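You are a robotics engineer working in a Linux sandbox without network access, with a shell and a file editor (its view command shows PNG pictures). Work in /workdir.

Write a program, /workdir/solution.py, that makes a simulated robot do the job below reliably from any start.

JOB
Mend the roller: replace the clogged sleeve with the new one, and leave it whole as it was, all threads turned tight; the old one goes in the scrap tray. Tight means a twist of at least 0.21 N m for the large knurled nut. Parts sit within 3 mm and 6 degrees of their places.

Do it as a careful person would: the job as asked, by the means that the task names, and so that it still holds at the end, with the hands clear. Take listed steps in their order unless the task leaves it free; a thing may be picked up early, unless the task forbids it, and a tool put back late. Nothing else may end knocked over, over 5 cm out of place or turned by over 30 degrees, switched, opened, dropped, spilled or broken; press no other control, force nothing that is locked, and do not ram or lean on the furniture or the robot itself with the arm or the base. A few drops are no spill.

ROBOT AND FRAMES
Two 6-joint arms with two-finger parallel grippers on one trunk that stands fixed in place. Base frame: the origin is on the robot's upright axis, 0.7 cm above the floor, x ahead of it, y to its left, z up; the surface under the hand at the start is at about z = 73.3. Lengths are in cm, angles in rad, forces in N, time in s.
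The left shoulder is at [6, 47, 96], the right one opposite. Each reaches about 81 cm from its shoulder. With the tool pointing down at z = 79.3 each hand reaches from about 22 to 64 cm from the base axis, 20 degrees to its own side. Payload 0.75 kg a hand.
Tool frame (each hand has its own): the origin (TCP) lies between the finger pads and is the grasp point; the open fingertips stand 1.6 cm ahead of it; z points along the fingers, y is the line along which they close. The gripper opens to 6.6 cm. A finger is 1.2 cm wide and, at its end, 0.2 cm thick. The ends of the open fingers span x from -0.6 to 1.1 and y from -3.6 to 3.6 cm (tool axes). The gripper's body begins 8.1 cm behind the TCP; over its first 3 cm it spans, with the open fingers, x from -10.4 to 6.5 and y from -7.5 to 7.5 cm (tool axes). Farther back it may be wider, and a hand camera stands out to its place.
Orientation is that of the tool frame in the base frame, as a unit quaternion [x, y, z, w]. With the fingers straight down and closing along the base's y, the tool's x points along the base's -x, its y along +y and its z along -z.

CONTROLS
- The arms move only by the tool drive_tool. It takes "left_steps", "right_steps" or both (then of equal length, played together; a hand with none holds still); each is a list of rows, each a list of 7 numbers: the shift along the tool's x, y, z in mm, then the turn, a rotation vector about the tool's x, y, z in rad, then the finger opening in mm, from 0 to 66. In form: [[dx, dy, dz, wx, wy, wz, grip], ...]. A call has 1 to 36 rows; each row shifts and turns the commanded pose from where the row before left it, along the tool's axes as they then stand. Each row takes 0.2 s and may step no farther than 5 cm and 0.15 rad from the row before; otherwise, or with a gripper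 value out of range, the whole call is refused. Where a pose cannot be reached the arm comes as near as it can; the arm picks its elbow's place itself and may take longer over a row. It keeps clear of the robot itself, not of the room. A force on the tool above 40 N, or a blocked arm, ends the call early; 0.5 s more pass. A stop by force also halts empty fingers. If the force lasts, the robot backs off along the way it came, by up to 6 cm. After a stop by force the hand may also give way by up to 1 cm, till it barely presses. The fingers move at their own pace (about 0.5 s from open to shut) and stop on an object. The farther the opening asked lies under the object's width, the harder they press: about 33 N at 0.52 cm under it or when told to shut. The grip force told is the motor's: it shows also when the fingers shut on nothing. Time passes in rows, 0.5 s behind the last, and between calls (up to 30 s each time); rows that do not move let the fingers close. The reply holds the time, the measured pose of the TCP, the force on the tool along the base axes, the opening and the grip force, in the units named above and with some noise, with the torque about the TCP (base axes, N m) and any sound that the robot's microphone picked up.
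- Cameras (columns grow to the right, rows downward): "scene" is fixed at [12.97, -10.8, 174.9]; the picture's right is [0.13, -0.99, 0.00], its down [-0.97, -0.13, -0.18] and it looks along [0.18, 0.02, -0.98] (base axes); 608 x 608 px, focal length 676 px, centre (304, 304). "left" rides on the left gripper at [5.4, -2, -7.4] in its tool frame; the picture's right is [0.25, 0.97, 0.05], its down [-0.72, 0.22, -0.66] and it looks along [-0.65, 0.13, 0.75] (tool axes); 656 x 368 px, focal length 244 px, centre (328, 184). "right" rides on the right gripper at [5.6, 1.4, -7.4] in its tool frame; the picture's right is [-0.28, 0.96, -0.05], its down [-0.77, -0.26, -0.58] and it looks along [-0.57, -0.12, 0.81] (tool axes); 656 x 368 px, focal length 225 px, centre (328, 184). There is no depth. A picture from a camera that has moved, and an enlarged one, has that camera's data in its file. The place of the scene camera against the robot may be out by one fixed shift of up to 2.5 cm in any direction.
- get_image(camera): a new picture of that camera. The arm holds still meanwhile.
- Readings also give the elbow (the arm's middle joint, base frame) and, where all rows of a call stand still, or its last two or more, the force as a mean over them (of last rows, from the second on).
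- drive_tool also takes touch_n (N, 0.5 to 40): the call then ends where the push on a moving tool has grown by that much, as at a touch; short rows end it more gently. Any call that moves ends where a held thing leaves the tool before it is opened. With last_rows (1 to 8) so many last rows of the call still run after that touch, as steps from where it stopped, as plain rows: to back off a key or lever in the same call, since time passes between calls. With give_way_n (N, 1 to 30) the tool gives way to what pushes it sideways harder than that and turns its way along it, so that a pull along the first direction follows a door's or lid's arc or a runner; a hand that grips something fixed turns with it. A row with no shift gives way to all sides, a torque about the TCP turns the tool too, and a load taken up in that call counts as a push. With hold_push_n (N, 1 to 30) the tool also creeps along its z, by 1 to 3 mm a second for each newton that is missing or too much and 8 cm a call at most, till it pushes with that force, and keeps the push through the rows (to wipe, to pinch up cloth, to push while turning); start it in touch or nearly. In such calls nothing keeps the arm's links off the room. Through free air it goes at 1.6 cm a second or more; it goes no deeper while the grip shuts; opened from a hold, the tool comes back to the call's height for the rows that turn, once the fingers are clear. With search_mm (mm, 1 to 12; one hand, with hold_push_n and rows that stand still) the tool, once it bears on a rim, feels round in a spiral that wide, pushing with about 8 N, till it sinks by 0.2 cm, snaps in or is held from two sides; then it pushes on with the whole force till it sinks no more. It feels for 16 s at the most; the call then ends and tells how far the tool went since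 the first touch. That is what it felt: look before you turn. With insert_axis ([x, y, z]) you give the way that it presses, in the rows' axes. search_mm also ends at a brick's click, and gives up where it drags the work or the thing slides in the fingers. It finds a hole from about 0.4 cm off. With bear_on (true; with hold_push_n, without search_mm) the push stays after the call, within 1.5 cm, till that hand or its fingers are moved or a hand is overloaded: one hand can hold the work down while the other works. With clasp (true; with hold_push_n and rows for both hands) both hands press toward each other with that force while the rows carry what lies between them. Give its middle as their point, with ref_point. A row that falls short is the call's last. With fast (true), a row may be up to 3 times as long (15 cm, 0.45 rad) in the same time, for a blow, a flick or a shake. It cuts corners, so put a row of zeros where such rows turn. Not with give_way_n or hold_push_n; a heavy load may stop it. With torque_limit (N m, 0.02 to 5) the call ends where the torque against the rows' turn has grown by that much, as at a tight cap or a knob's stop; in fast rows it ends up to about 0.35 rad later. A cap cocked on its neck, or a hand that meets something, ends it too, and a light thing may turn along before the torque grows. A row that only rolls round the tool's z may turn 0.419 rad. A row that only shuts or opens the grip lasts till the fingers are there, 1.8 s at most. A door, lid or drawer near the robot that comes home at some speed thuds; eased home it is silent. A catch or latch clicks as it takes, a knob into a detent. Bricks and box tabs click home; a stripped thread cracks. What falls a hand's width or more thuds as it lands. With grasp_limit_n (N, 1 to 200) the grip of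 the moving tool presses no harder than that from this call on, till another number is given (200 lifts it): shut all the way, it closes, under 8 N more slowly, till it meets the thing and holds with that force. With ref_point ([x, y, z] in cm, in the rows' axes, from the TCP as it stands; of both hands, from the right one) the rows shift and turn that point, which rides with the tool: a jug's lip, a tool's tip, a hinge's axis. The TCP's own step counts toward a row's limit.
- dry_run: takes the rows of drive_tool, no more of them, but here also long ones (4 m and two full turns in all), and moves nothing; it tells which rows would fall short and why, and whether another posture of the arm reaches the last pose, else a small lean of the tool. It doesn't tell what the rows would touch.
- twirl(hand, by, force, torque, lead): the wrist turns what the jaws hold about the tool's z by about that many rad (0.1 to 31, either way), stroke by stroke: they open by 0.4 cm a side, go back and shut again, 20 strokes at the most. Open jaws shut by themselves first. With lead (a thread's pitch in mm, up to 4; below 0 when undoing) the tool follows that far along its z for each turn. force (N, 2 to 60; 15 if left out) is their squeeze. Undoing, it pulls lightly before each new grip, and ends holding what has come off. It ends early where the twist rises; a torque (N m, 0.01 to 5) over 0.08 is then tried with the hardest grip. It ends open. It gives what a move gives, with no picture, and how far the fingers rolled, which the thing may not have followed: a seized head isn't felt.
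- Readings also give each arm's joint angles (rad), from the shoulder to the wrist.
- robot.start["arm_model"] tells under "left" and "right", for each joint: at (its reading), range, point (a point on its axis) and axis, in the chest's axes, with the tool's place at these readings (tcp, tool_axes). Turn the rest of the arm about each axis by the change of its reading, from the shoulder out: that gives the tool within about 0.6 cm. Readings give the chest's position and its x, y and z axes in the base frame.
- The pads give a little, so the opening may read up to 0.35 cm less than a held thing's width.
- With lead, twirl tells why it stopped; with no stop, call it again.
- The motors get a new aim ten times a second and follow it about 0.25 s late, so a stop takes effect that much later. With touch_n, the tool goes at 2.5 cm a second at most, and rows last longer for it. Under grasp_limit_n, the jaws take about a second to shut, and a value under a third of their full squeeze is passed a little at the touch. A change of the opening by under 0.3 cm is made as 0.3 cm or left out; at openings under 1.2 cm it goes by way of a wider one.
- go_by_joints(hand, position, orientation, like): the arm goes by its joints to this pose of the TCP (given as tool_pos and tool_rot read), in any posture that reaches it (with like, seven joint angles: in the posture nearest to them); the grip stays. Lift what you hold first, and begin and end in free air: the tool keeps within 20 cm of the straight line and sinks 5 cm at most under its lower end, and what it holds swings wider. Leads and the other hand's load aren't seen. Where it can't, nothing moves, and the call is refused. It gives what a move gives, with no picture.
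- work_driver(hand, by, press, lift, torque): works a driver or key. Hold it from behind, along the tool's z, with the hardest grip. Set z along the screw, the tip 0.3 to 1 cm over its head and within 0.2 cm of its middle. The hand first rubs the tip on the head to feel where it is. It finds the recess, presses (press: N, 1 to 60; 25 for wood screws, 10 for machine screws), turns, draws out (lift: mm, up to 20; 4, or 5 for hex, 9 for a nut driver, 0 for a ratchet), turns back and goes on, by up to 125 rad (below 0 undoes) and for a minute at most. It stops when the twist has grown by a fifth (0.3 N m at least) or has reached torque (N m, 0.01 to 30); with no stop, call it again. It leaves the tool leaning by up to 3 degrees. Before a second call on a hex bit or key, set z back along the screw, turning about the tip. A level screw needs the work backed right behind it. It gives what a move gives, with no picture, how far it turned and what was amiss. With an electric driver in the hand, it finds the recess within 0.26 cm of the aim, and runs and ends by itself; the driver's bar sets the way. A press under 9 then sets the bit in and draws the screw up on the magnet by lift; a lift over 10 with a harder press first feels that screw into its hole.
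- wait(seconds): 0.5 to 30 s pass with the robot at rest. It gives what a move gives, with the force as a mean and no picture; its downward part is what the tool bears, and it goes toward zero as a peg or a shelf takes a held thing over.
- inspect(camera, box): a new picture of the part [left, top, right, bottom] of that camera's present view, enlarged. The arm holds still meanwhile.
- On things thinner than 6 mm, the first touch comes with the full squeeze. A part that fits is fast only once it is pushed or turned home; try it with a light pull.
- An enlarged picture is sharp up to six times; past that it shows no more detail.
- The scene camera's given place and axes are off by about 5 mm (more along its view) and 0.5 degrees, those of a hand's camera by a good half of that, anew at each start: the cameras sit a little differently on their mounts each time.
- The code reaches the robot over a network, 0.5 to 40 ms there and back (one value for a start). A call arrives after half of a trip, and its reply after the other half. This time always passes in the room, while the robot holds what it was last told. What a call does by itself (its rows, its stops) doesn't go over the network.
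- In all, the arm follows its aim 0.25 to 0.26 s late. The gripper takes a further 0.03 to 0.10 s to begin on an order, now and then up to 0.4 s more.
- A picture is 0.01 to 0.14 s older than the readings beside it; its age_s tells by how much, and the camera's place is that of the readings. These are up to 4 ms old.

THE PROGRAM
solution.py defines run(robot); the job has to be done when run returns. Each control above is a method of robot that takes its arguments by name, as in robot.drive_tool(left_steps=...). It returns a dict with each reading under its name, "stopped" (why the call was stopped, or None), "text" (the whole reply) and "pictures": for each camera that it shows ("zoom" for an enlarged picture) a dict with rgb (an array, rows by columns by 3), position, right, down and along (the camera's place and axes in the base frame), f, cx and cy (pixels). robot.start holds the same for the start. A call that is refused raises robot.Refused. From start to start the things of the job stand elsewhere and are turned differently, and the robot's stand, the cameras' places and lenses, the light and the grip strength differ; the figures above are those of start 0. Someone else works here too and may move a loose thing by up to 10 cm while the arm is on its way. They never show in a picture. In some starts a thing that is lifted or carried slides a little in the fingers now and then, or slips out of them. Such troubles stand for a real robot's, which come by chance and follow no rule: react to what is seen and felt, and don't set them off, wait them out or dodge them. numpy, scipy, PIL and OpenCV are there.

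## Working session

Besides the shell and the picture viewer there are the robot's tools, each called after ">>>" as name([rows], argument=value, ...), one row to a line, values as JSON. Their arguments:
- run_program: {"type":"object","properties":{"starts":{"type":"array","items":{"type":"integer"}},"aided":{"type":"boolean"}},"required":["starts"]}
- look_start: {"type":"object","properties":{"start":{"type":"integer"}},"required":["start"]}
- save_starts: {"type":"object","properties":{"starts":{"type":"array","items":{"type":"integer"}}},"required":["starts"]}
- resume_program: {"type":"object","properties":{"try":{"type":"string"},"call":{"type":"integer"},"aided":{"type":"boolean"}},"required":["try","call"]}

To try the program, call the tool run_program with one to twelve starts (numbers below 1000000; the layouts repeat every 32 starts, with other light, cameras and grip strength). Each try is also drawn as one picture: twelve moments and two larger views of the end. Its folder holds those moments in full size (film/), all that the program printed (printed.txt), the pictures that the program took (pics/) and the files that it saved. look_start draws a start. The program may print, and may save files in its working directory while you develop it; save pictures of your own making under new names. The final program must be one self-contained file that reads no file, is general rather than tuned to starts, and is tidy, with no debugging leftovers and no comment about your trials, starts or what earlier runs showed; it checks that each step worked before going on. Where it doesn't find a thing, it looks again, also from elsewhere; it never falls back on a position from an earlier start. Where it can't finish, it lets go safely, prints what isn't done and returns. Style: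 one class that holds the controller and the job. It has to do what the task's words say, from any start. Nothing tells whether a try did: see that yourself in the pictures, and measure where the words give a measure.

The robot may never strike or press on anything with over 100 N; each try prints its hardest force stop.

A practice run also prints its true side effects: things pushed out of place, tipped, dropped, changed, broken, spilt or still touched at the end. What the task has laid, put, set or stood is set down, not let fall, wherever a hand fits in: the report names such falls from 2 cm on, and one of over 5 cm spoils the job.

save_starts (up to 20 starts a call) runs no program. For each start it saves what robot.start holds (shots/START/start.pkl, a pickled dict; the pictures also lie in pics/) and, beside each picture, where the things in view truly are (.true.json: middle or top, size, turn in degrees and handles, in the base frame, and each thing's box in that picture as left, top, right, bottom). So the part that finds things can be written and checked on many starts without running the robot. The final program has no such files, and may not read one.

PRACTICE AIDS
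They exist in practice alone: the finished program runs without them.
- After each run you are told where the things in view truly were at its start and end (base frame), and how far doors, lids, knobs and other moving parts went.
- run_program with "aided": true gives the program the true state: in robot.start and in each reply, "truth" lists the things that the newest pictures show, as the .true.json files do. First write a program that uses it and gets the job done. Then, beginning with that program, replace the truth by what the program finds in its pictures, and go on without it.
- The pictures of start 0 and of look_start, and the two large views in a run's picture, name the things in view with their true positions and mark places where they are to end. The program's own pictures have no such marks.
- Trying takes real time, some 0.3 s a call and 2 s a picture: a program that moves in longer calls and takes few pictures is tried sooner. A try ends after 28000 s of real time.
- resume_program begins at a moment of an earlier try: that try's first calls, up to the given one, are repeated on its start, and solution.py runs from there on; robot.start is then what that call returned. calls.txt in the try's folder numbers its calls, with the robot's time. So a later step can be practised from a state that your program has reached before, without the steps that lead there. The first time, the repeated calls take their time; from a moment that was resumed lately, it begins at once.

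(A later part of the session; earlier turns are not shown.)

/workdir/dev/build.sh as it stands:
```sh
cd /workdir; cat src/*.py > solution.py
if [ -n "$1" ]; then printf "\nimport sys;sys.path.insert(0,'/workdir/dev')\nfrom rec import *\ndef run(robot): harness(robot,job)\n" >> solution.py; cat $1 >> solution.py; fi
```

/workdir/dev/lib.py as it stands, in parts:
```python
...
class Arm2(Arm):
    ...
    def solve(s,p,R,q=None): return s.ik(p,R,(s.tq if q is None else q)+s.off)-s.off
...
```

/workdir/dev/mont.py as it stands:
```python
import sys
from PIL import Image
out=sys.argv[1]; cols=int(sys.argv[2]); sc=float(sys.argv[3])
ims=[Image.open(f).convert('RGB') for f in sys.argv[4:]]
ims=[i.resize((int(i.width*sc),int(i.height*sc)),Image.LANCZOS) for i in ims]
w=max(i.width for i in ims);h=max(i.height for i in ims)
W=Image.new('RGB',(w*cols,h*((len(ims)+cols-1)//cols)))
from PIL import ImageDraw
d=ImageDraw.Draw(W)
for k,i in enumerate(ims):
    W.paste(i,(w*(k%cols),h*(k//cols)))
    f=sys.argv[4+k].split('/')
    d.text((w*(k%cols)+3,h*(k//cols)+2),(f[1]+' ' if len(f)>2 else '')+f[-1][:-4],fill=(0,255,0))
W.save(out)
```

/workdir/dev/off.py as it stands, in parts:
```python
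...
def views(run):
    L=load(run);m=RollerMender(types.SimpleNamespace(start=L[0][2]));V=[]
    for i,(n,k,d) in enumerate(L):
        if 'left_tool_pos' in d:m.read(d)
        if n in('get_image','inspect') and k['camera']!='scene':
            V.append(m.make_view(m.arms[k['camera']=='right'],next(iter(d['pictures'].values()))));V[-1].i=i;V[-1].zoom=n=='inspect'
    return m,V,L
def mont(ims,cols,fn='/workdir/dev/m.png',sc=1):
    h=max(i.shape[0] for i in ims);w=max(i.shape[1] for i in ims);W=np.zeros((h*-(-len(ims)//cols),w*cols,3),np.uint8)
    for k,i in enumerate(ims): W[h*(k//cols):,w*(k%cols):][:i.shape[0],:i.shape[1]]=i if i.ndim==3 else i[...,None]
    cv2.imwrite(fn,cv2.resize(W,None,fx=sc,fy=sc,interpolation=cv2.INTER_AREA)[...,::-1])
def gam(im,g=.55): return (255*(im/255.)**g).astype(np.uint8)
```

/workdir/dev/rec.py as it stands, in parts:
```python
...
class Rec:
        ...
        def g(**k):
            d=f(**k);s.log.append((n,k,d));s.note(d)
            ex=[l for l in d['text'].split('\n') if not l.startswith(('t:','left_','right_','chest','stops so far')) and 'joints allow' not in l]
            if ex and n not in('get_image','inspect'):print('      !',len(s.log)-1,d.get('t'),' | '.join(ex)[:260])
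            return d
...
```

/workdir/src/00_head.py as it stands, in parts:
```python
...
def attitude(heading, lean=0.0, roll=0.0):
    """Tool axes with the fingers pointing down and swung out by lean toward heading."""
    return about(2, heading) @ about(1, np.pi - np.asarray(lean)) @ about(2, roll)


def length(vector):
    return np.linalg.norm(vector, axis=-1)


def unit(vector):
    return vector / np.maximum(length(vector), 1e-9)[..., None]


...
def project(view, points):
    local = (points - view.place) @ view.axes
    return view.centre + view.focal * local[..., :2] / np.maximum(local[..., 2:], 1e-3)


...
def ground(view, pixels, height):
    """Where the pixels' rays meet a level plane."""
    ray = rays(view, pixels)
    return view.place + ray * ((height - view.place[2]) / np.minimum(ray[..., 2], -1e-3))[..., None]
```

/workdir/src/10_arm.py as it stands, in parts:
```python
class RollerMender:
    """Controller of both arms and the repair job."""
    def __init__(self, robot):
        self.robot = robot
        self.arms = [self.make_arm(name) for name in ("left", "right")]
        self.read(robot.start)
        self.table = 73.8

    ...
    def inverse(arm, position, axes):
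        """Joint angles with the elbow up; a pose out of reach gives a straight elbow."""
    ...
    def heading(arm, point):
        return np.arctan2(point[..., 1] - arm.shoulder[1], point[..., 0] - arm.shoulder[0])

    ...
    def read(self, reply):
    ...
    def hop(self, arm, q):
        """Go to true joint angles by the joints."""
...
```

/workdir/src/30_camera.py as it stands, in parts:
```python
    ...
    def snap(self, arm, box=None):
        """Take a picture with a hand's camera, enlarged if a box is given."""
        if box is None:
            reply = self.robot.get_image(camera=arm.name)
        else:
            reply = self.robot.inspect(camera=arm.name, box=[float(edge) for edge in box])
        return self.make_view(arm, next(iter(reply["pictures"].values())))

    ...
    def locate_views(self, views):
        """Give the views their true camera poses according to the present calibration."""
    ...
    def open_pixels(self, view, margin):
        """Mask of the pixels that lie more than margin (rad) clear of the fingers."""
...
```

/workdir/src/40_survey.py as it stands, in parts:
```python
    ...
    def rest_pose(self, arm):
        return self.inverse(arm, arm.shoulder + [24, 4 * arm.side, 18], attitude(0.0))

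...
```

```bash
cd /workdir && cat > dev/j2.py <<'EOF'
def job(r):
    m=RollerMender(r)
    for a in m.arms: m.hop(a,m.rest_pose(a))
    for a in m.arms:
        p=np.array([38,a.side*10,105.]);q=m.inverse(a,p,attitude(m.heading(a,p),0,a.side*1.0))
        m.hop(a,q)
        for j in range(6):
            for s in (1,-1):
                m.hop(a,q+np.eye(6)[j]*s*.04);m.hop(a,q);m.read(r.wait(seconds=1));m.snap(a)
        m.hop(a,m.rest_pose(a))
EOF
sh dev/build.sh dev/j2.py
cat > /tmp/a.py <<'EOF'
exec(open('dev/off.py').read())
for r in sorted(glob.glob('runs/023*')):
    m,V,L=views(r[5:]);print(r)
    for k in range(12):
        a,b=V[2*k:2*k+2];j=k%6;g=[cv2.cvtColor(v.rgb,cv2.COLOR_RGB2GRAY) for v in(a,b)]
        p=cv2.goodFeaturesToTrack(g[0],300,.003,8,mask=m.open_pixels(a,.1))[:,0];X=ground(a,p,74);ok=(X[:,0]>18)&(X[:,0]<58)&(abs(X[:,1])<55);p=p[ok];X=X[ok]
        q=cv2.calcOpticalFlowPyrLK(g[0],g[1],p,None)[0];q0=b.q.copy()
        def f(x):
            b.q=q0+np.eye(6)[j]*x[0]/1000;m.locate_views([b]);return (project(b,X)-q).ravel()
        R=least_squares(f,[0.],loss='cauchy',f_scale=.3,diff_step=.01);print('%s%d read %5.1f extra %5.1f (%.2f)'%(a.arm.name[0],j,(q0-a.q)[j]*1000,R.x[0],np.median(abs(R.fun))),end=' | ' if j!=5 else '\n')
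EOF
```

```text
(no output)
```

>>> run_program(starts=[0,12,16], aided=true)

```text
start 0: the program ran to its end; ended at 84 s after 102 calls; force stops 0; side effects: none; picture: runs/023_start0/film.png
truly, at the start (base frame, cm): new sleeve middle [39.5, -22.4, 79.1], turned -85.0 degrees; blue end disc middle [37.2, -2.4, 88.6], turned -86.0 degrees; steel bush middle [37.2, -2.4, 90.2], turned -86.0 degrees; large knurled nut middle [37.2, -2.4, 92.0], turned 149.0 degrees; black tip cap middle [37.2, -2.4, 94.1], turned -86.0 degrees; clogged sleeve middle [37.2, -2.4, 83.9], turned -86.0 degrees; scrap top [26.4, -21.8, 74.7], turned 86.0 degrees; paint roller frame middle [36.7, 5.1, 84.1], turned -86.0 degrees; scrap tray middle [26.4, -21.8, 75.5], turned 86.0 degrees; roller job board middle [34.2, -5.0, 73.8], turned -93.0 degrees; roller leaflet middle [68.9, -6.6, 86.6], turned -79.0 degrees
truly, at the end (base frame, cm): blue end disc middle [37.2, -2.4, 79.1], turned -86.0 degrees; new sleeve middle [39.5, -22.4, 79.1], turned -85.0 degrees; blue end disc middle [37.2, -2.4, 88.6], turned -86.0 degrees; steel bush middle [37.2, -2.4, 90.2], turned -86.0 degrees; large knurled nut middle [37.2, -2.4, 92.0], turned 149.0 degrees; black tip cap middle [37.2, -2.4, 94.1], turned -86.0 degrees; clogged sleeve middle [37.2, -2.4, 83.9], turned -86.0 degrees; scrap top [26.4, -21.8, 74.7], turned 86.0 degrees

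start 12: the program ran to its end; ended at 87 s after 102 calls; force stops 0; side effects: none; picture: runs/023_start12/film.png
truly, at the start (base frame, cm): new sleeve middle [48.4, -32.2, 79.0], turned -174.0 degrees; blue end disc middle [45.0, -7.7, 88.5], turned -84.0 degrees; steel bush middle [45.0, -7.7, 90.1], turned -84.0 degrees; large knurled nut middle [45.0, -7.7, 91.7], turned -84.0 degrees; black tip cap middle [45.0, -7.7, 93.9], turned -84.0 degrees; clogged sleeve middle [45.0, -7.7, 83.8], turned -84.0 degrees; scrap top [30.6, -27.0, 74.6], turned 84.0 degrees; scrap tray middle [30.6, -27.0, 75.4], turned 84.0 degrees; paint roller frame middle [44.3, -0.3, 84.0], turned -84.0 degrees; roller job board middle [40.9, -8.3, 73.8], turned -96.0 degrees
truly, at the end (base frame, cm): blue end disc middle [45.0, -7.7, 79.1], turned -84.0 degrees; new sleeve middle [48.4, -32.2, 79.0], turned -174.0 degrees; blue end disc middle [45.0, -7.7, 88.5], turned -84.0 degrees; steel bush middle [45.0, -7.7, 90.1], turned -84.0 degrees; large knurled nut middle [45.0, -7.7, 91.7], turned -84.0 degrees; black tip cap middle [45.0, -7.7, 93.9], turned -84.0 degrees; clogged sleeve middle [45.0, -7.7, 83.8], turned -84.0 degrees; scrap top [30.6, -27.0, 74.6], turned 84.0 degrees

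start 16: the program ran to its end; ended at 83 s after 102 calls; force stops 0; side effects: none; picture: runs/023_start16/film.png
truly, at the start (base frame, cm): blue end disc middle [51.0, 14.8, 81.0], turned -68.0 degrees; new sleeve middle [52.7, -0.1, 80.9], turned -61.0 degrees; blue end disc middle [51.0, 14.8, 91.6], turned -68.0 degrees; steel bush middle [51.0, 14.8, 93.5], turned -68.0 degrees; large knurled nut middle [51.0, 14.8, 95.2], turned -68.0 degrees; black tip cap middle [51.0, 14.8, 97.7], turned -68.0 degrees; clogged sleeve middle [51.0, 14.8, 86.3], turned -68.0 degrees; scrap top [37.3, -4.8, 75.9], turned 105.0 degrees; paint roller frame middle [47.8, 22.5, 86.6], turned -68.0 degrees
truly, at the end (base frame, cm): new sleeve middle [52.7, -0.1, 80.9], turned -61.0 degrees; blue end disc middle [51.0, 14.8, 91.6], turned -68.0 degrees; steel bush middle [51.0, 14.8, 93.5], turned -68.0 degrees; large knurled nut middle [51.0, 14.8, 95.2], turned -68.0 degrees; black tip cap middle [51.0, 14.8, 97.7], turned -68.0 degrees; clogged sleeve middle [51.0, 14.8, 86.3], turned -68.0 degrees; scrap top [37.3, -4.8, 75.9], turned 105.0 degrees
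```

```bash
cd /workdir && python3 /tmp/a.py
```

```text
runs/023_start0
l0 read  -6.6 extra  -0.8 (0.25) | l1 read -22.8 extra   0.2 (0.38) | l2 read  -7.9 extra  -0.9 (0.32) | l3 read  -3.7 extra   0.2 (0.17) | l4 read  -1.3 extra   0.1 (0.06) | l5 read -16.3 extra  -0.0 (0.21)
r0 read  -5.0 extra   0.1 (0.18) | r1 read -25.4 extra  -0.0 (0.57) | r2 read -15.4 extra  -0.2 (0.40) | r3 read  -2.6 extra  -0.0 (0.26) | r4 read  -9.8 extra  -0.1 (0.28) | r5 read -14.3 extra  -0.7 (0.19)
runs/023_start12
l0 read  -4.9 extra   0.5 (0.44) | l1 read -31.0 extra   0.6 (0.61) | l2 read -10.9 extra   0.3 (0.14) | l3 read  -4.6 extra   0.2 (0.26) | l4 read   1.6 extra   0.0 (0.17) | l5 read -13.6 extra  -0.6 (0.13)
r0 read  -4.1 extra  -0.6 (0.17) | r1 read -35.7 extra  -0.7 (0.48) | r2 read  -2.6 extra  -0.2 (0.11) | r3 read  -4.2 extra   0.1 (0.14) | r4 read  -2.1 extra  -0.1 (0.08) | r5 read -12.8 extra   0.1 (0.32)
runs/023_start16
l0 read  -4.3 extra  -1.0 (0.59) | l1 read -33.1 extra  -1.8 (0.29) | l2 read  -3.4 extra  -0.6 (0.14) | l3 read  -7.0 extra  -0.3 (0.18) | l4 read  -7.0 extra   0.1 (0.23) | l5 read -14.2 extra   1.5 (0.77)
r0 read  -6.8 extra  -0.4 (0.31) | r1 read -27.2 extra  -0.5 (0.47) | r2 read -20.2 extra  -0.4 (0.22) | r3 read  -4.1 extra  -0.9 (0.21) | r4 read  -4.4 extra  -0.7 (0.11) | r5 read -14.1 extra   0.6 (0.15)
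```

```bash
cd /workdir && cat > src/35_edges.py <<'EOF'
    # ------------------------------------------------------------------ fitting outlines to pictures

    def edge_profiles(self, view, pixels, tangents, steps):
        """Edge strength (0..1) on 25 places across each outline point, steps pixels apart."""
        normals = tangents[:, ::-1] * [1, -1]
        step = float(np.median(steps))
        gap = max(1.0, step)
        level = cv2.GaussianBlur(np.log(view.rgb + np.float32(14)), (0, 0), 0.6 * gap)
        line = pixels[:, None] + np.arange(-12, 13)[:, None] * (normals * steps[:, None])[:, None]
        slope = 0
        for along, across in product((-3, -1.5, 0, 1.5, 3), (-1, 1)):
            at = line + gap * (along * tangents + across * normals)[:, None]
            slope += across * cv2.remap(level, at.astype(np.float32), None, cv2.INTER_LINEAR,
                                        borderMode=cv2.BORDER_REPLICATE) / 5
        strength = length(slope)
        return strength / (strength + 0.1 + 0.5 * strength.max(1, keepdims=True))

    def outline_samples(self, view, outline, values, spread, reach, masked):
        """Edge profiles across the visible outline, and how each value shifts the outline along them."""
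        points, tangents, seen = outline(values, view)
        pixels = project(view, points)
        depth = (points - view.place) @ view.axes[:, 2]
        seen = seen & (depth > 2) & np.all((pixels > 3) & (pixels < np.array(view.rgb.shape[1::-1]) - 4), 1)
        if masked:
            seen[seen] = self.open_pixels(view, 0.02)[tuple(pixels[seen].astype(int).T[::-1])] > 0
        if not seen.any():
            return np.zeros((0, 25)), np.zeros((0, len(values)))
        tangents = unit(project(view, points + 0.01 * tangents) - pixels)[seen]
        steps = np.maximum(reach * view.focal / depth[seen] / 12, 0.25)
        moved = [(project(view, outline(values + change, view)[0]) - pixels)[seen] for change in np.diag(spread) * 0.01]
        slopes = 100 * np.sum(np.array(moved) * tangents[:, ::-1] * [1, -1], -1).T / steps[:, None]
        return self.edge_profiles(view, pixels[seen], tangents, steps), slopes

    def fit_outline(self, views, outline, values, spread, reaches, masked=True):
        """Move the values, each by about its spread at most, till the outline lies on the pictures' edges.

        outline(values, view) gives points, tangents and which points are in sight; reaches are the widths of
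        the search, from wide to narrow. Returns the values and the share of the outline that lies on edges.
        """
        start, spread = np.array(values, float), np.array(spread, float)
        moved, share = np.zeros(len(start)), 0.0
        for reach in reaches:
            profiles, slopes = map(np.concatenate, zip(*(
                self.outline_samples(view, outline, start + moved * spread, spread, reach, masked) for view in views)))
            if len(profiles) < 15:
                return start, 0.0
            rows = np.arange(len(profiles))
            merit = np.pad(profiles - profiles.mean(1, keepdims=True), ((0, 0), (1, 1)))
            few = rows[::1 + len(rows) // 600]
            shape = np.linalg.cholesky(np.linalg.inv(slopes.T @ slopes / (16 * len(rows)) + np.eye(len(start))))
            best = np.zeros(len(start))
            for width in (1.0, 0.6, 0.3, 0.15):
                tried = np.vstack([best, best + width * self.random.normal(size=(900, len(start))) @ shape.T])
                places = np.rint(tried @ slopes[few].T + 13).astype(int).clip(0, 26)
                best = tried[np.argmax(merit[few, places].mean(1) - 0.003 * length(moved + tried) ** 2)]
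            before, middle, after = profiles[:, :-2], profiles[:, 1:-1], profiles[:, 2:]
            peaks = np.arange(-11, 12) + 0.5 * (before - after) / np.minimum(before + after - 2 * middle, -1e-6)
            peaks[(middle <= before) | (middle < after) | (middle < 0.3)] = 99
            for _ in range(6):
                nearest = np.abs(peaks - (slopes @ best)[:, None]).argmin(1)
                miss = peaks[rows, nearest] - slopes @ best
                weighted = slopes.T * middle[rows, nearest] * np.clip(1 - (miss / 3) ** 2, 0, 1) ** 2
                best = best + np.linalg.solve(weighted @ slopes + 2 * np.eye(len(start)),
                                              weighted @ miss - 2 * (moved + best))
            moved, share = moved + best, np.mean(np.abs(miss) < 2.5)
        return start + moved * spread, share

EOF
sed -i 's/        self.table = 73.8/        self.random = np.random.default_rng(0)\n        self.table = 73.8/' src/10_arm.py
cat > dev/fing.py <<'EOF'
exec(open('dev/off.py').read())
def lines(g):
    return np.array([[[.6+g[0],.2,1.6],[1.6+g[1],2.6,-3.5]],[[-.6,g[2],1.6],[-1.5+g[3],g[2],-5]],[[-.6,g[4],1.6],[.6,g[4],1.6]]])
C=[]
for r in sorted(glob.glob('runs/02[12]*')):
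    m,V,L=views(r[5:])
    for a in m.arms:
        W=[v for v in V if v.arm is a];v=W[0];v.rgb=np.mean([x.rgb for x in W],0).astype(np.uint8);C.append((r,v))
t=np.linspace(.08,.92,24)[:,None,None]
def ol(x,v):
    E=lines(x[4:])+[0,3.3+x[3],0];E=np.concatenate([E,E*[1,-1,1]]);P=(E[:,0]+t*(E[:,1]-E[:,0])).reshape(-1,3);D=np.tile(unit(E[:,1]-E[:,0]),(len(t),1))
    return v.tool[0]+(P-x[:3])@v.tool[1].T,D@v.tool[1].T,np.ones(len(P),bool)
g=np.zeros(5);ims=[]
for it in range(3):
    X=[]
    for r,v in C:
        x,s=m.fit_outline([v],ol,np.r_[0,0,0,0,g],np.r_[.3,.3,.5,.001,np.array([.05,.2,.03,.3,.03])*(1,1,.001)[it]],(.9,.4,.15,.1),False);X.append(np.r_[x,s])
        if it==2:
            print(r,x[:4],'%.2f'%s);im=cv2.resize(gam(v.rgb),None,fx=2,fy=2)
            for p in project(v,ol(x,v)[0]):cv2.circle(im,tuple(np.rint(p*2+.5).astype(int)),1,(255,0,0),-1)
            ims.append(im[160:600,250:1050])
    X=np.array(X);g=np.median(X[:,4:9],0);print(X.mean(0),X.std(0),g)
mont(ims[:6],2)
EOF
python3 dev/fing.py
```

```text
[-0.47  0.02  0.29  0.   -0.07 -0.11  0.06 -0.21 -0.03  0.76] [0.2  0.2  0.45 0.   0.04 0.05 0.01 0.35 0.02 0.1 ] [-0.07 -0.11  0.06 -0.34 -0.03]
[-0.46  0.05  0.22  0.   -0.1  -0.12  0.08 -0.42 -0.03  0.78] [0.21 0.19 0.38 0.   0.03 0.05 0.01 0.22 0.02 0.08] [-0.1  -0.12  0.08 -0.47 -0.03]
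runs/021_start0 [-0.55 -0.12 -0.23  0.  ] 0.64
runs/021_start0 [-0.49 -0.28  0.34  0.  ] 0.55
runs/021_start1 [-0.34  0.1   0.48  0.  ] 0.68
runs/021_start1 [-0.72 -0.04  0.17  0.  ] 0.66
runs/022_start12 [-0.33 -0.25 -0.32  0.  ] 0.84
runs/022_start12 [-0.67 -0.02  0.26  0.  ] 0.73
runs/022_start15 [-0.46  0.14  0.02  0.  ] 0.85
runs/022_start15 [-0.85 -0.3   0.85  0.  ] 0.78
runs/022_start16 [-0.57  0.14  0.55  0.  ] 0.82
runs/022_start16 [-0.55  0.04  0.53 -0.  ] 0.69
runs/022_start24 [-0.56 -0.02  0.89  0.  ] 0.58
runs/022_start24 [-0.53 -0.06 -0.21 -0.  ] 0.72
runs/022_start26 [-0.76 -0.02  0.82  0.  ] 0.85
runs/022_start26 [-0.58 -0.03  0.33 -0.  ] 0.71
runs/022_start29 [-0.3  -0.08  0.16 -0.  ] 0.84
runs/022_start29 [ 0.1   0.18 -0.69 -0.  ] 0.69
runs/022_start4 [-0.2   0.04  0.08  0.  ] 0.69
runs/022_start4 [-0.65  0.03  0.8   0.  ] 0.66
runs/022_start9 [-0.59  0.49  0.27  0.  ] 0.84
runs/022_start9 [-0.37  0.4   0.52  0.  ] 0.64
[-0.5   0.02  0.28  0.   -0.1  -0.12  0.08 -0.47 -0.03  0.72] [0.21 0.19 0.41 0.   0.   0.   0.   0.   0.   0.09] [-0.1  -0.12  0.08 -0.47 -0.03]
```

View /workdir/dev/m.png

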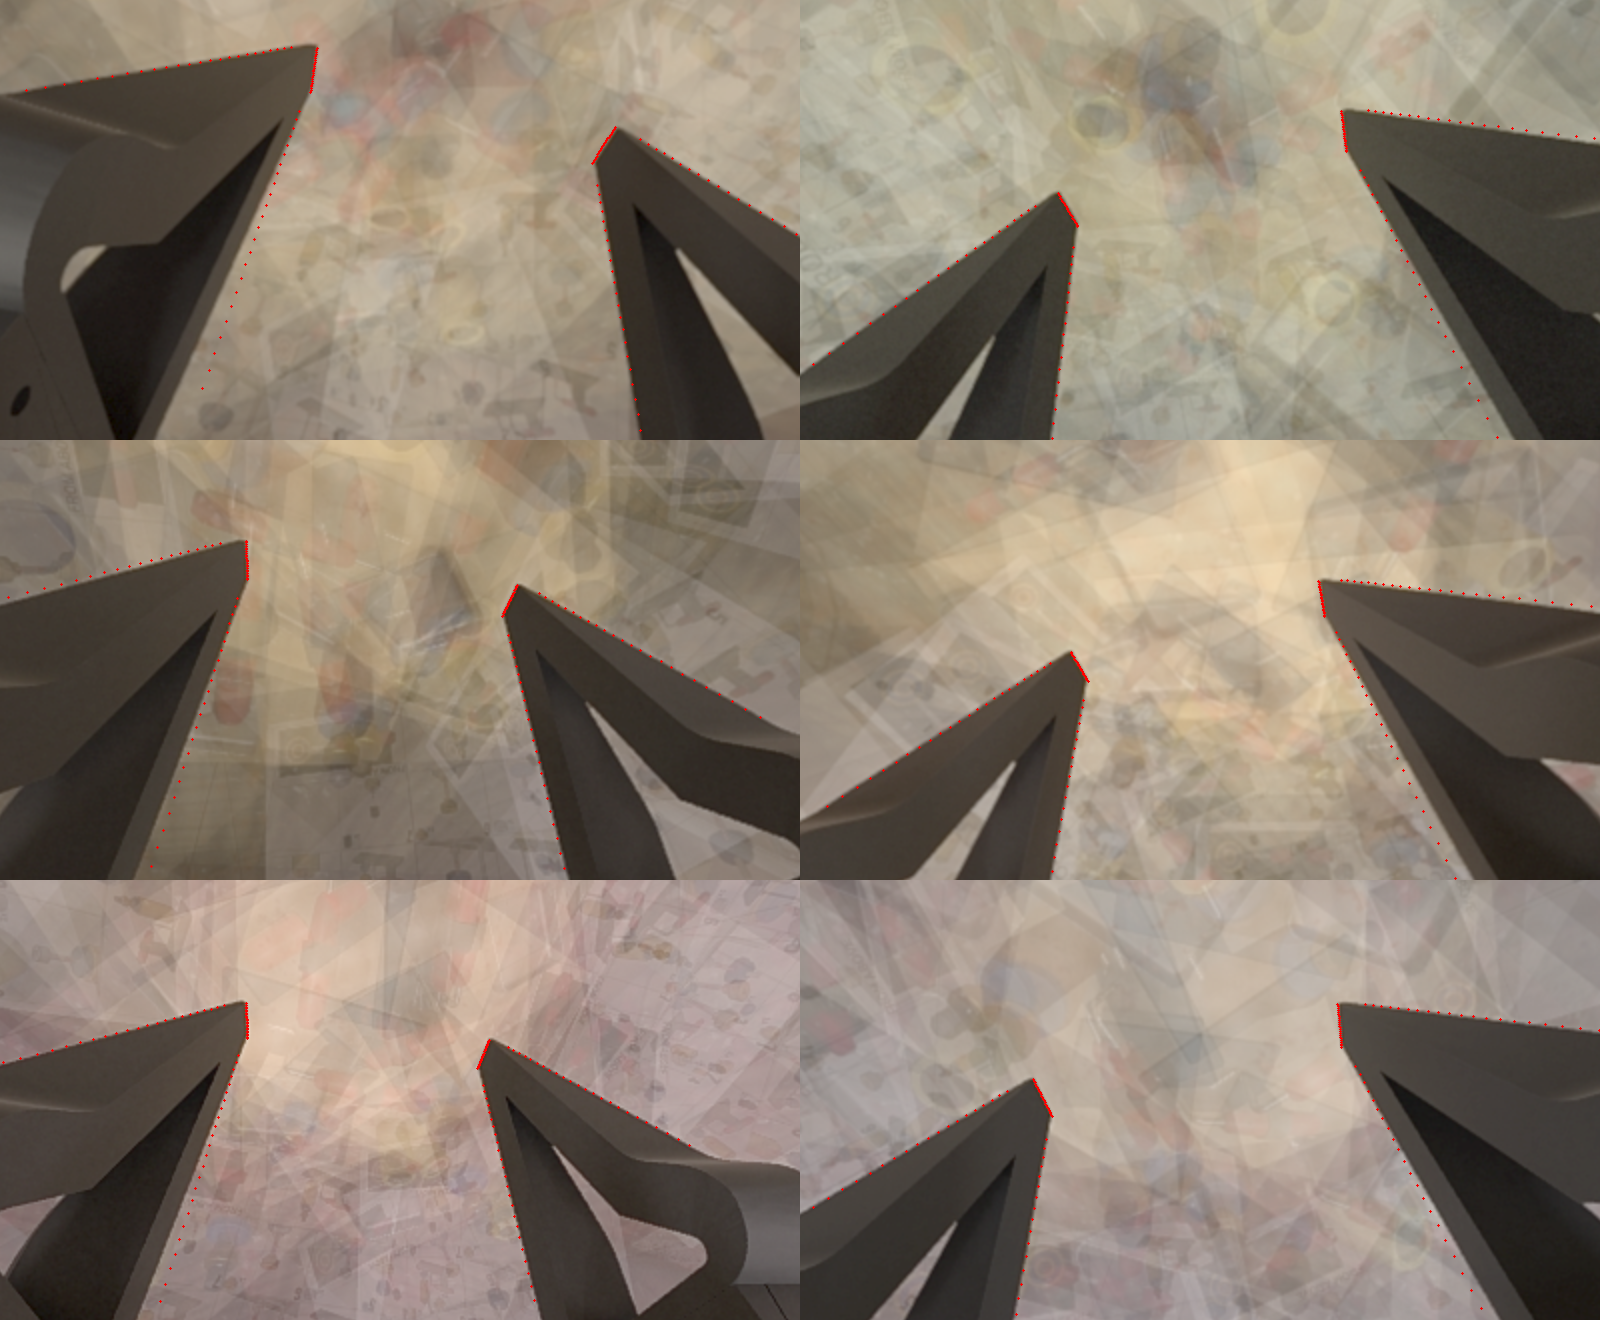

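```bash
cd /workdir && cat > dev/j2.py <<'EOF'
def job(r):
    m=RollerMender(r)
    for a in m.arms: m.hop(a,m.rest_pose(a))
    for a in m.arms:
        for z,g,rolls in((81,66,np.linspace(-2.75,2.75,8)),(88,25,np.linspace(2.75,-2.75,8))):
            m.read(r.drive_tool(**{a.name+'_steps':[[0,0,0,0,0,0,g]]*2}))
            for roll in rolls:
                p=np.array([40,a.side*52,z]);m.hop(a,m.inverse(a,p,attitude(m.heading(a,p),0,roll)));m.read(r.wait(seconds=.5));m.snap(a)
        m.hop(a,m.rest_pose(a))
    o=m.arms[0];p=np.array([32,8,112.]);m.hop(o,m.inverse(o,p,attitude(m.heading(o,p),.3,.4)))
    for roll in np.arange(-1.5,2)*np.pi/2+.6:
        p=np.array([45,-17,99.]);m.hop(a,m.inverse(a,p,attitude(.1,1.1,roll)));m.snap(o);m.snap(o,[200,40,456,184])
EOF
sh dev/build.sh dev/j2.py
```

```text
(no output)
```

>>> run_program(starts=[0,34,61,38], aided=true)

```text
start 0: the program ran to its end; ended at 101 s after 117 calls; force stops 0; side effects: none; picture: runs/024_start0/film.png
truly, at the start (base frame, cm): new sleeve middle [39.5, -22.4, 79.1], turned -85.0 degrees; blue end disc middle [37.2, -2.4, 88.6], turned -86.0 degrees; steel bush middle [37.2, -2.4, 90.2], turned -86.0 degrees; large knurled nut middle [37.2, -2.4, 92.0], turned 149.0 degrees; black tip cap middle [37.2, -2.4, 94.1], turned -86.0 degrees; clogged sleeve middle [37.2, -2.4, 83.9], turned -86.0 degrees; scrap top [26.4, -21.8, 74.7], turned 86.0 degrees; paint roller frame middle [36.7, 5.1, 84.1], turned -86.0 degrees; scrap tray middle [26.4, -21.8, 75.5], turned 86.0 degrees; roller job board middle [34.2, -5.0, 73.8], turned -93.0 degrees; roller leaflet middle [68.9, -6.6, 86.6], turned -79.0 degrees
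truly, at the end (base frame, cm): new sleeve middle [39.5, -22.4, 79.1], turned -85.0 degrees; blue end disc middle [37.2, -2.4, 88.6], turned -86.0 degrees; steel bush middle [37.2, -2.4, 90.2], turned -86.0 degrees; large knurled nut middle [37.2, -2.4, 92.0], turned 149.0 degrees; black tip cap middle [37.2, -2.4, 94.1], turned -86.0 degrees; clogged sleeve middle [37.2, -2.4, 83.9], turned -86.0 degrees; scrap top [26.4, -21.8, 74.7], turned 86.0 degrees; roller job board middle [34.2, -5.0, 73.8], turned -93.0 degrees; scrap tray middle [26.4, -21.8, 75.5], turned 86.0 degrees; roller leaflet middle [68.9, -6.6, 86.6], turned -79.0 degrees; paint roller frame middle [36.7, 5.1, 84.1], turned -86.0 degrees

start 34: the program ran to its end; ended at 104 s after 117 calls; force stops 0; side effects: none; picture: runs/024_start34/film.png
truly, at the start (base frame, cm): blue end disc middle [39.7, 1.8, 79.9], turned -79.0 degrees; new sleeve middle [45.0, -8.1, 79.8], turned 89.0 degrees; blue end disc middle [39.7, 1.8, 89.5], turned -79.0 degrees; steel bush middle [39.7, 1.8, 91.2], turned -79.0 degrees; large knurled nut middle [39.7, 1.8, 92.8], turned -79.0 degrees; black tip cap middle [39.7, 1.8, 95.1], turned -79.0 degrees; clogged sleeve middle [39.7, 1.8, 84.7], turned -79.0 degrees; scrap top [26.4, -20.7, 75.3], turned 87.0 degrees; paint roller frame middle [38.2, 9.2, 85.0], turned -79.0 degrees; roller job board middle [32.9, -1.6, 74.4], turned -90.0 degrees; scrap tray middle [26.4, -20.7, 76.1], turned 87.0 degrees; roller leaflet middle [64.0, 7.0, 87.3], turned -88.0 degrees
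truly, at the end (base frame, cm): blue end disc middle [39.7, 1.8, 79.9], turned -79.0 degrees; new sleeve middle [45.0, -8.1, 79.8], turned 89.0 degrees; blue end disc middle [39.7, 1.8, 89.5], turned -79.0 degrees; steel bush middle [39.7, 1.8, 91.2], turned -79.0 degrees; large knurled nut middle [39.7, 1.8, 92.8], turned -79.0 degrees; black tip cap middle [39.7, 1.8, 95.1], turned -79.0 degrees; clogged sleeve middle [39.7, 1.8, 84.7], turned -79.0 degrees; scrap top [26.4, -20.7, 75.3], turned 87.0 degrees; scrap tray middle [26.4, -20.7, 76.1], turned 87.0 degrees; roller job board middle [32.9, -1.6, 74.4], turned -90.0 degrees; paint roller frame middle [38.2, 9.2, 85.0], turned -79.0 degrees; roller leaflet middle [64.0, 7.0, 87.3], turned -88.0 degrees

start 61: the program ran to its end; ended at 105 s after 117 calls; force stops 0; side effects: none; picture: runs/024_start61/film.png
truly, at the start (base frame, cm): new sleeve middle [35.8, -13.1, 79.9], turned 164.0 degrees; blue end disc middle [38.4, 4.3, 89.2], turned -89.0 degrees; steel bush middle [38.3, 4.3, 90.8], turned -89.0 degrees; large knurled nut middle [38.4, 4.3, 92.3], turned -89.0 degrees; black tip cap middle [38.4, 4.3, 94.5], turned -89.0 degrees; clogged sleeve middle [38.4, 4.3, 84.6], turned -89.0 degrees; scrap top [25.8, -15.6, 75.7], turned 85.0 degrees; paint roller frame middle [38.2, 11.6, 84.9], turned -89.0 degrees; scrap tray middle [25.8, -15.6, 76.5], turned 85.0 degrees; roller job board middle [34.9, 1.8, 74.8], turned -95.0 degrees; roller leaflet middle [67.8, 9.2, 87.6], turned -84.0 degrees
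truly, at the end (base frame, cm): new sleeve middle [35.8, -13.1, 79.9], turned 164.0 degrees; blue end disc middle [38.4, 4.3, 89.2], turned -89.0 degrees; steel bush middle [38.3, 4.3, 90.8], turned -89.0 degrees; large knurled nut middle [38.4, 4.3, 92.3], turned -89.0 degrees; black tip cap middle [38.4, 4.3, 94.5], turned -89.0 degrees; clogged sleeve middle [38.4, 4.3, 84.6], turned -89.0 degrees; scrap top [25.8, -15.6, 75.7], turned 85.0 degrees; scrap tray middle [25.8, -15.6, 76.5], turned 85.0 degrees; roller job board middle [34.9, 1.8, 74.8], turned -95.0 degrees; paint roller frame middle [38.2, 11.6, 84.9], turned -89.0 degrees; roller leaflet middle [67.8, 9.2, 87.6], turned -84.0 degrees

start 38: the program ran to its end; ended at 105 s after 117 calls; force stops 0; side effects: none; picture: runs/024_start38/film.png
truly, at the start (base frame, cm): new sleeve middle [41.8, -12.4, 79.9], turned 100.0 degrees; blue end disc middle [36.4, 3.9, 90.0], turned -93.0 degrees; steel bush middle [36.4, 3.9, 91.7], turned -93.0 degrees; large knurled nut middle [36.4, 3.9, 93.3], turned -93.0 degrees; black tip cap middle [36.4, 3.9, 95.7], turned -93.0 degrees; clogged sleeve middle [36.4, 3.9, 85.0], turned -93.0 degrees; scrap top [27.2, -16.8, 75.2], turned 78.0 degrees; scrap tray middle [27.2, -16.8, 76.0], turned 78.0 degrees; paint roller frame middle [36.8, 11.8, 85.2], turned -93.0 degrees; roller job board middle [33.8, 1.5, 74.3], turned -93.0 degrees
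truly, at the end (base frame, cm): new sleeve middle [41.8, -12.4, 79.9], turned 100.0 degrees; blue end disc middle [36.4, 3.9, 90.0], turned -93.0 degrees; steel bush middle [36.4, 3.9, 91.7], turned -93.0 degrees; large knurled nut middle [36.4, 3.9, 93.3], turned -93.0 degrees; black tip cap middle [36.4, 3.9, 95.7], turned -93.0 degrees; clogged sleeve middle [36.4, 3.9, 85.0], turned -93.0 degrees; scrap top [27.2, -16.8, 75.2], turned 78.0 degrees; scrap tray middle [27.2, -16.8, 76.0], turned 78.0 degrees; paint roller frame middle [36.8, 11.8, 85.2], turned -93.0 degrees; roller job board middle [33.8, 1.5, 74.3], turned -93.0 degrees; roller leaflet middle [67.1, 8.3, 87.2], turned -91.0 degrees
```

```bash
cd /workdir && python3 dev/mont.py dev/m.png 2 1.2 $(ls runs/024_start0/pics/*.png | tail -8)
```

```text
(no output)
```

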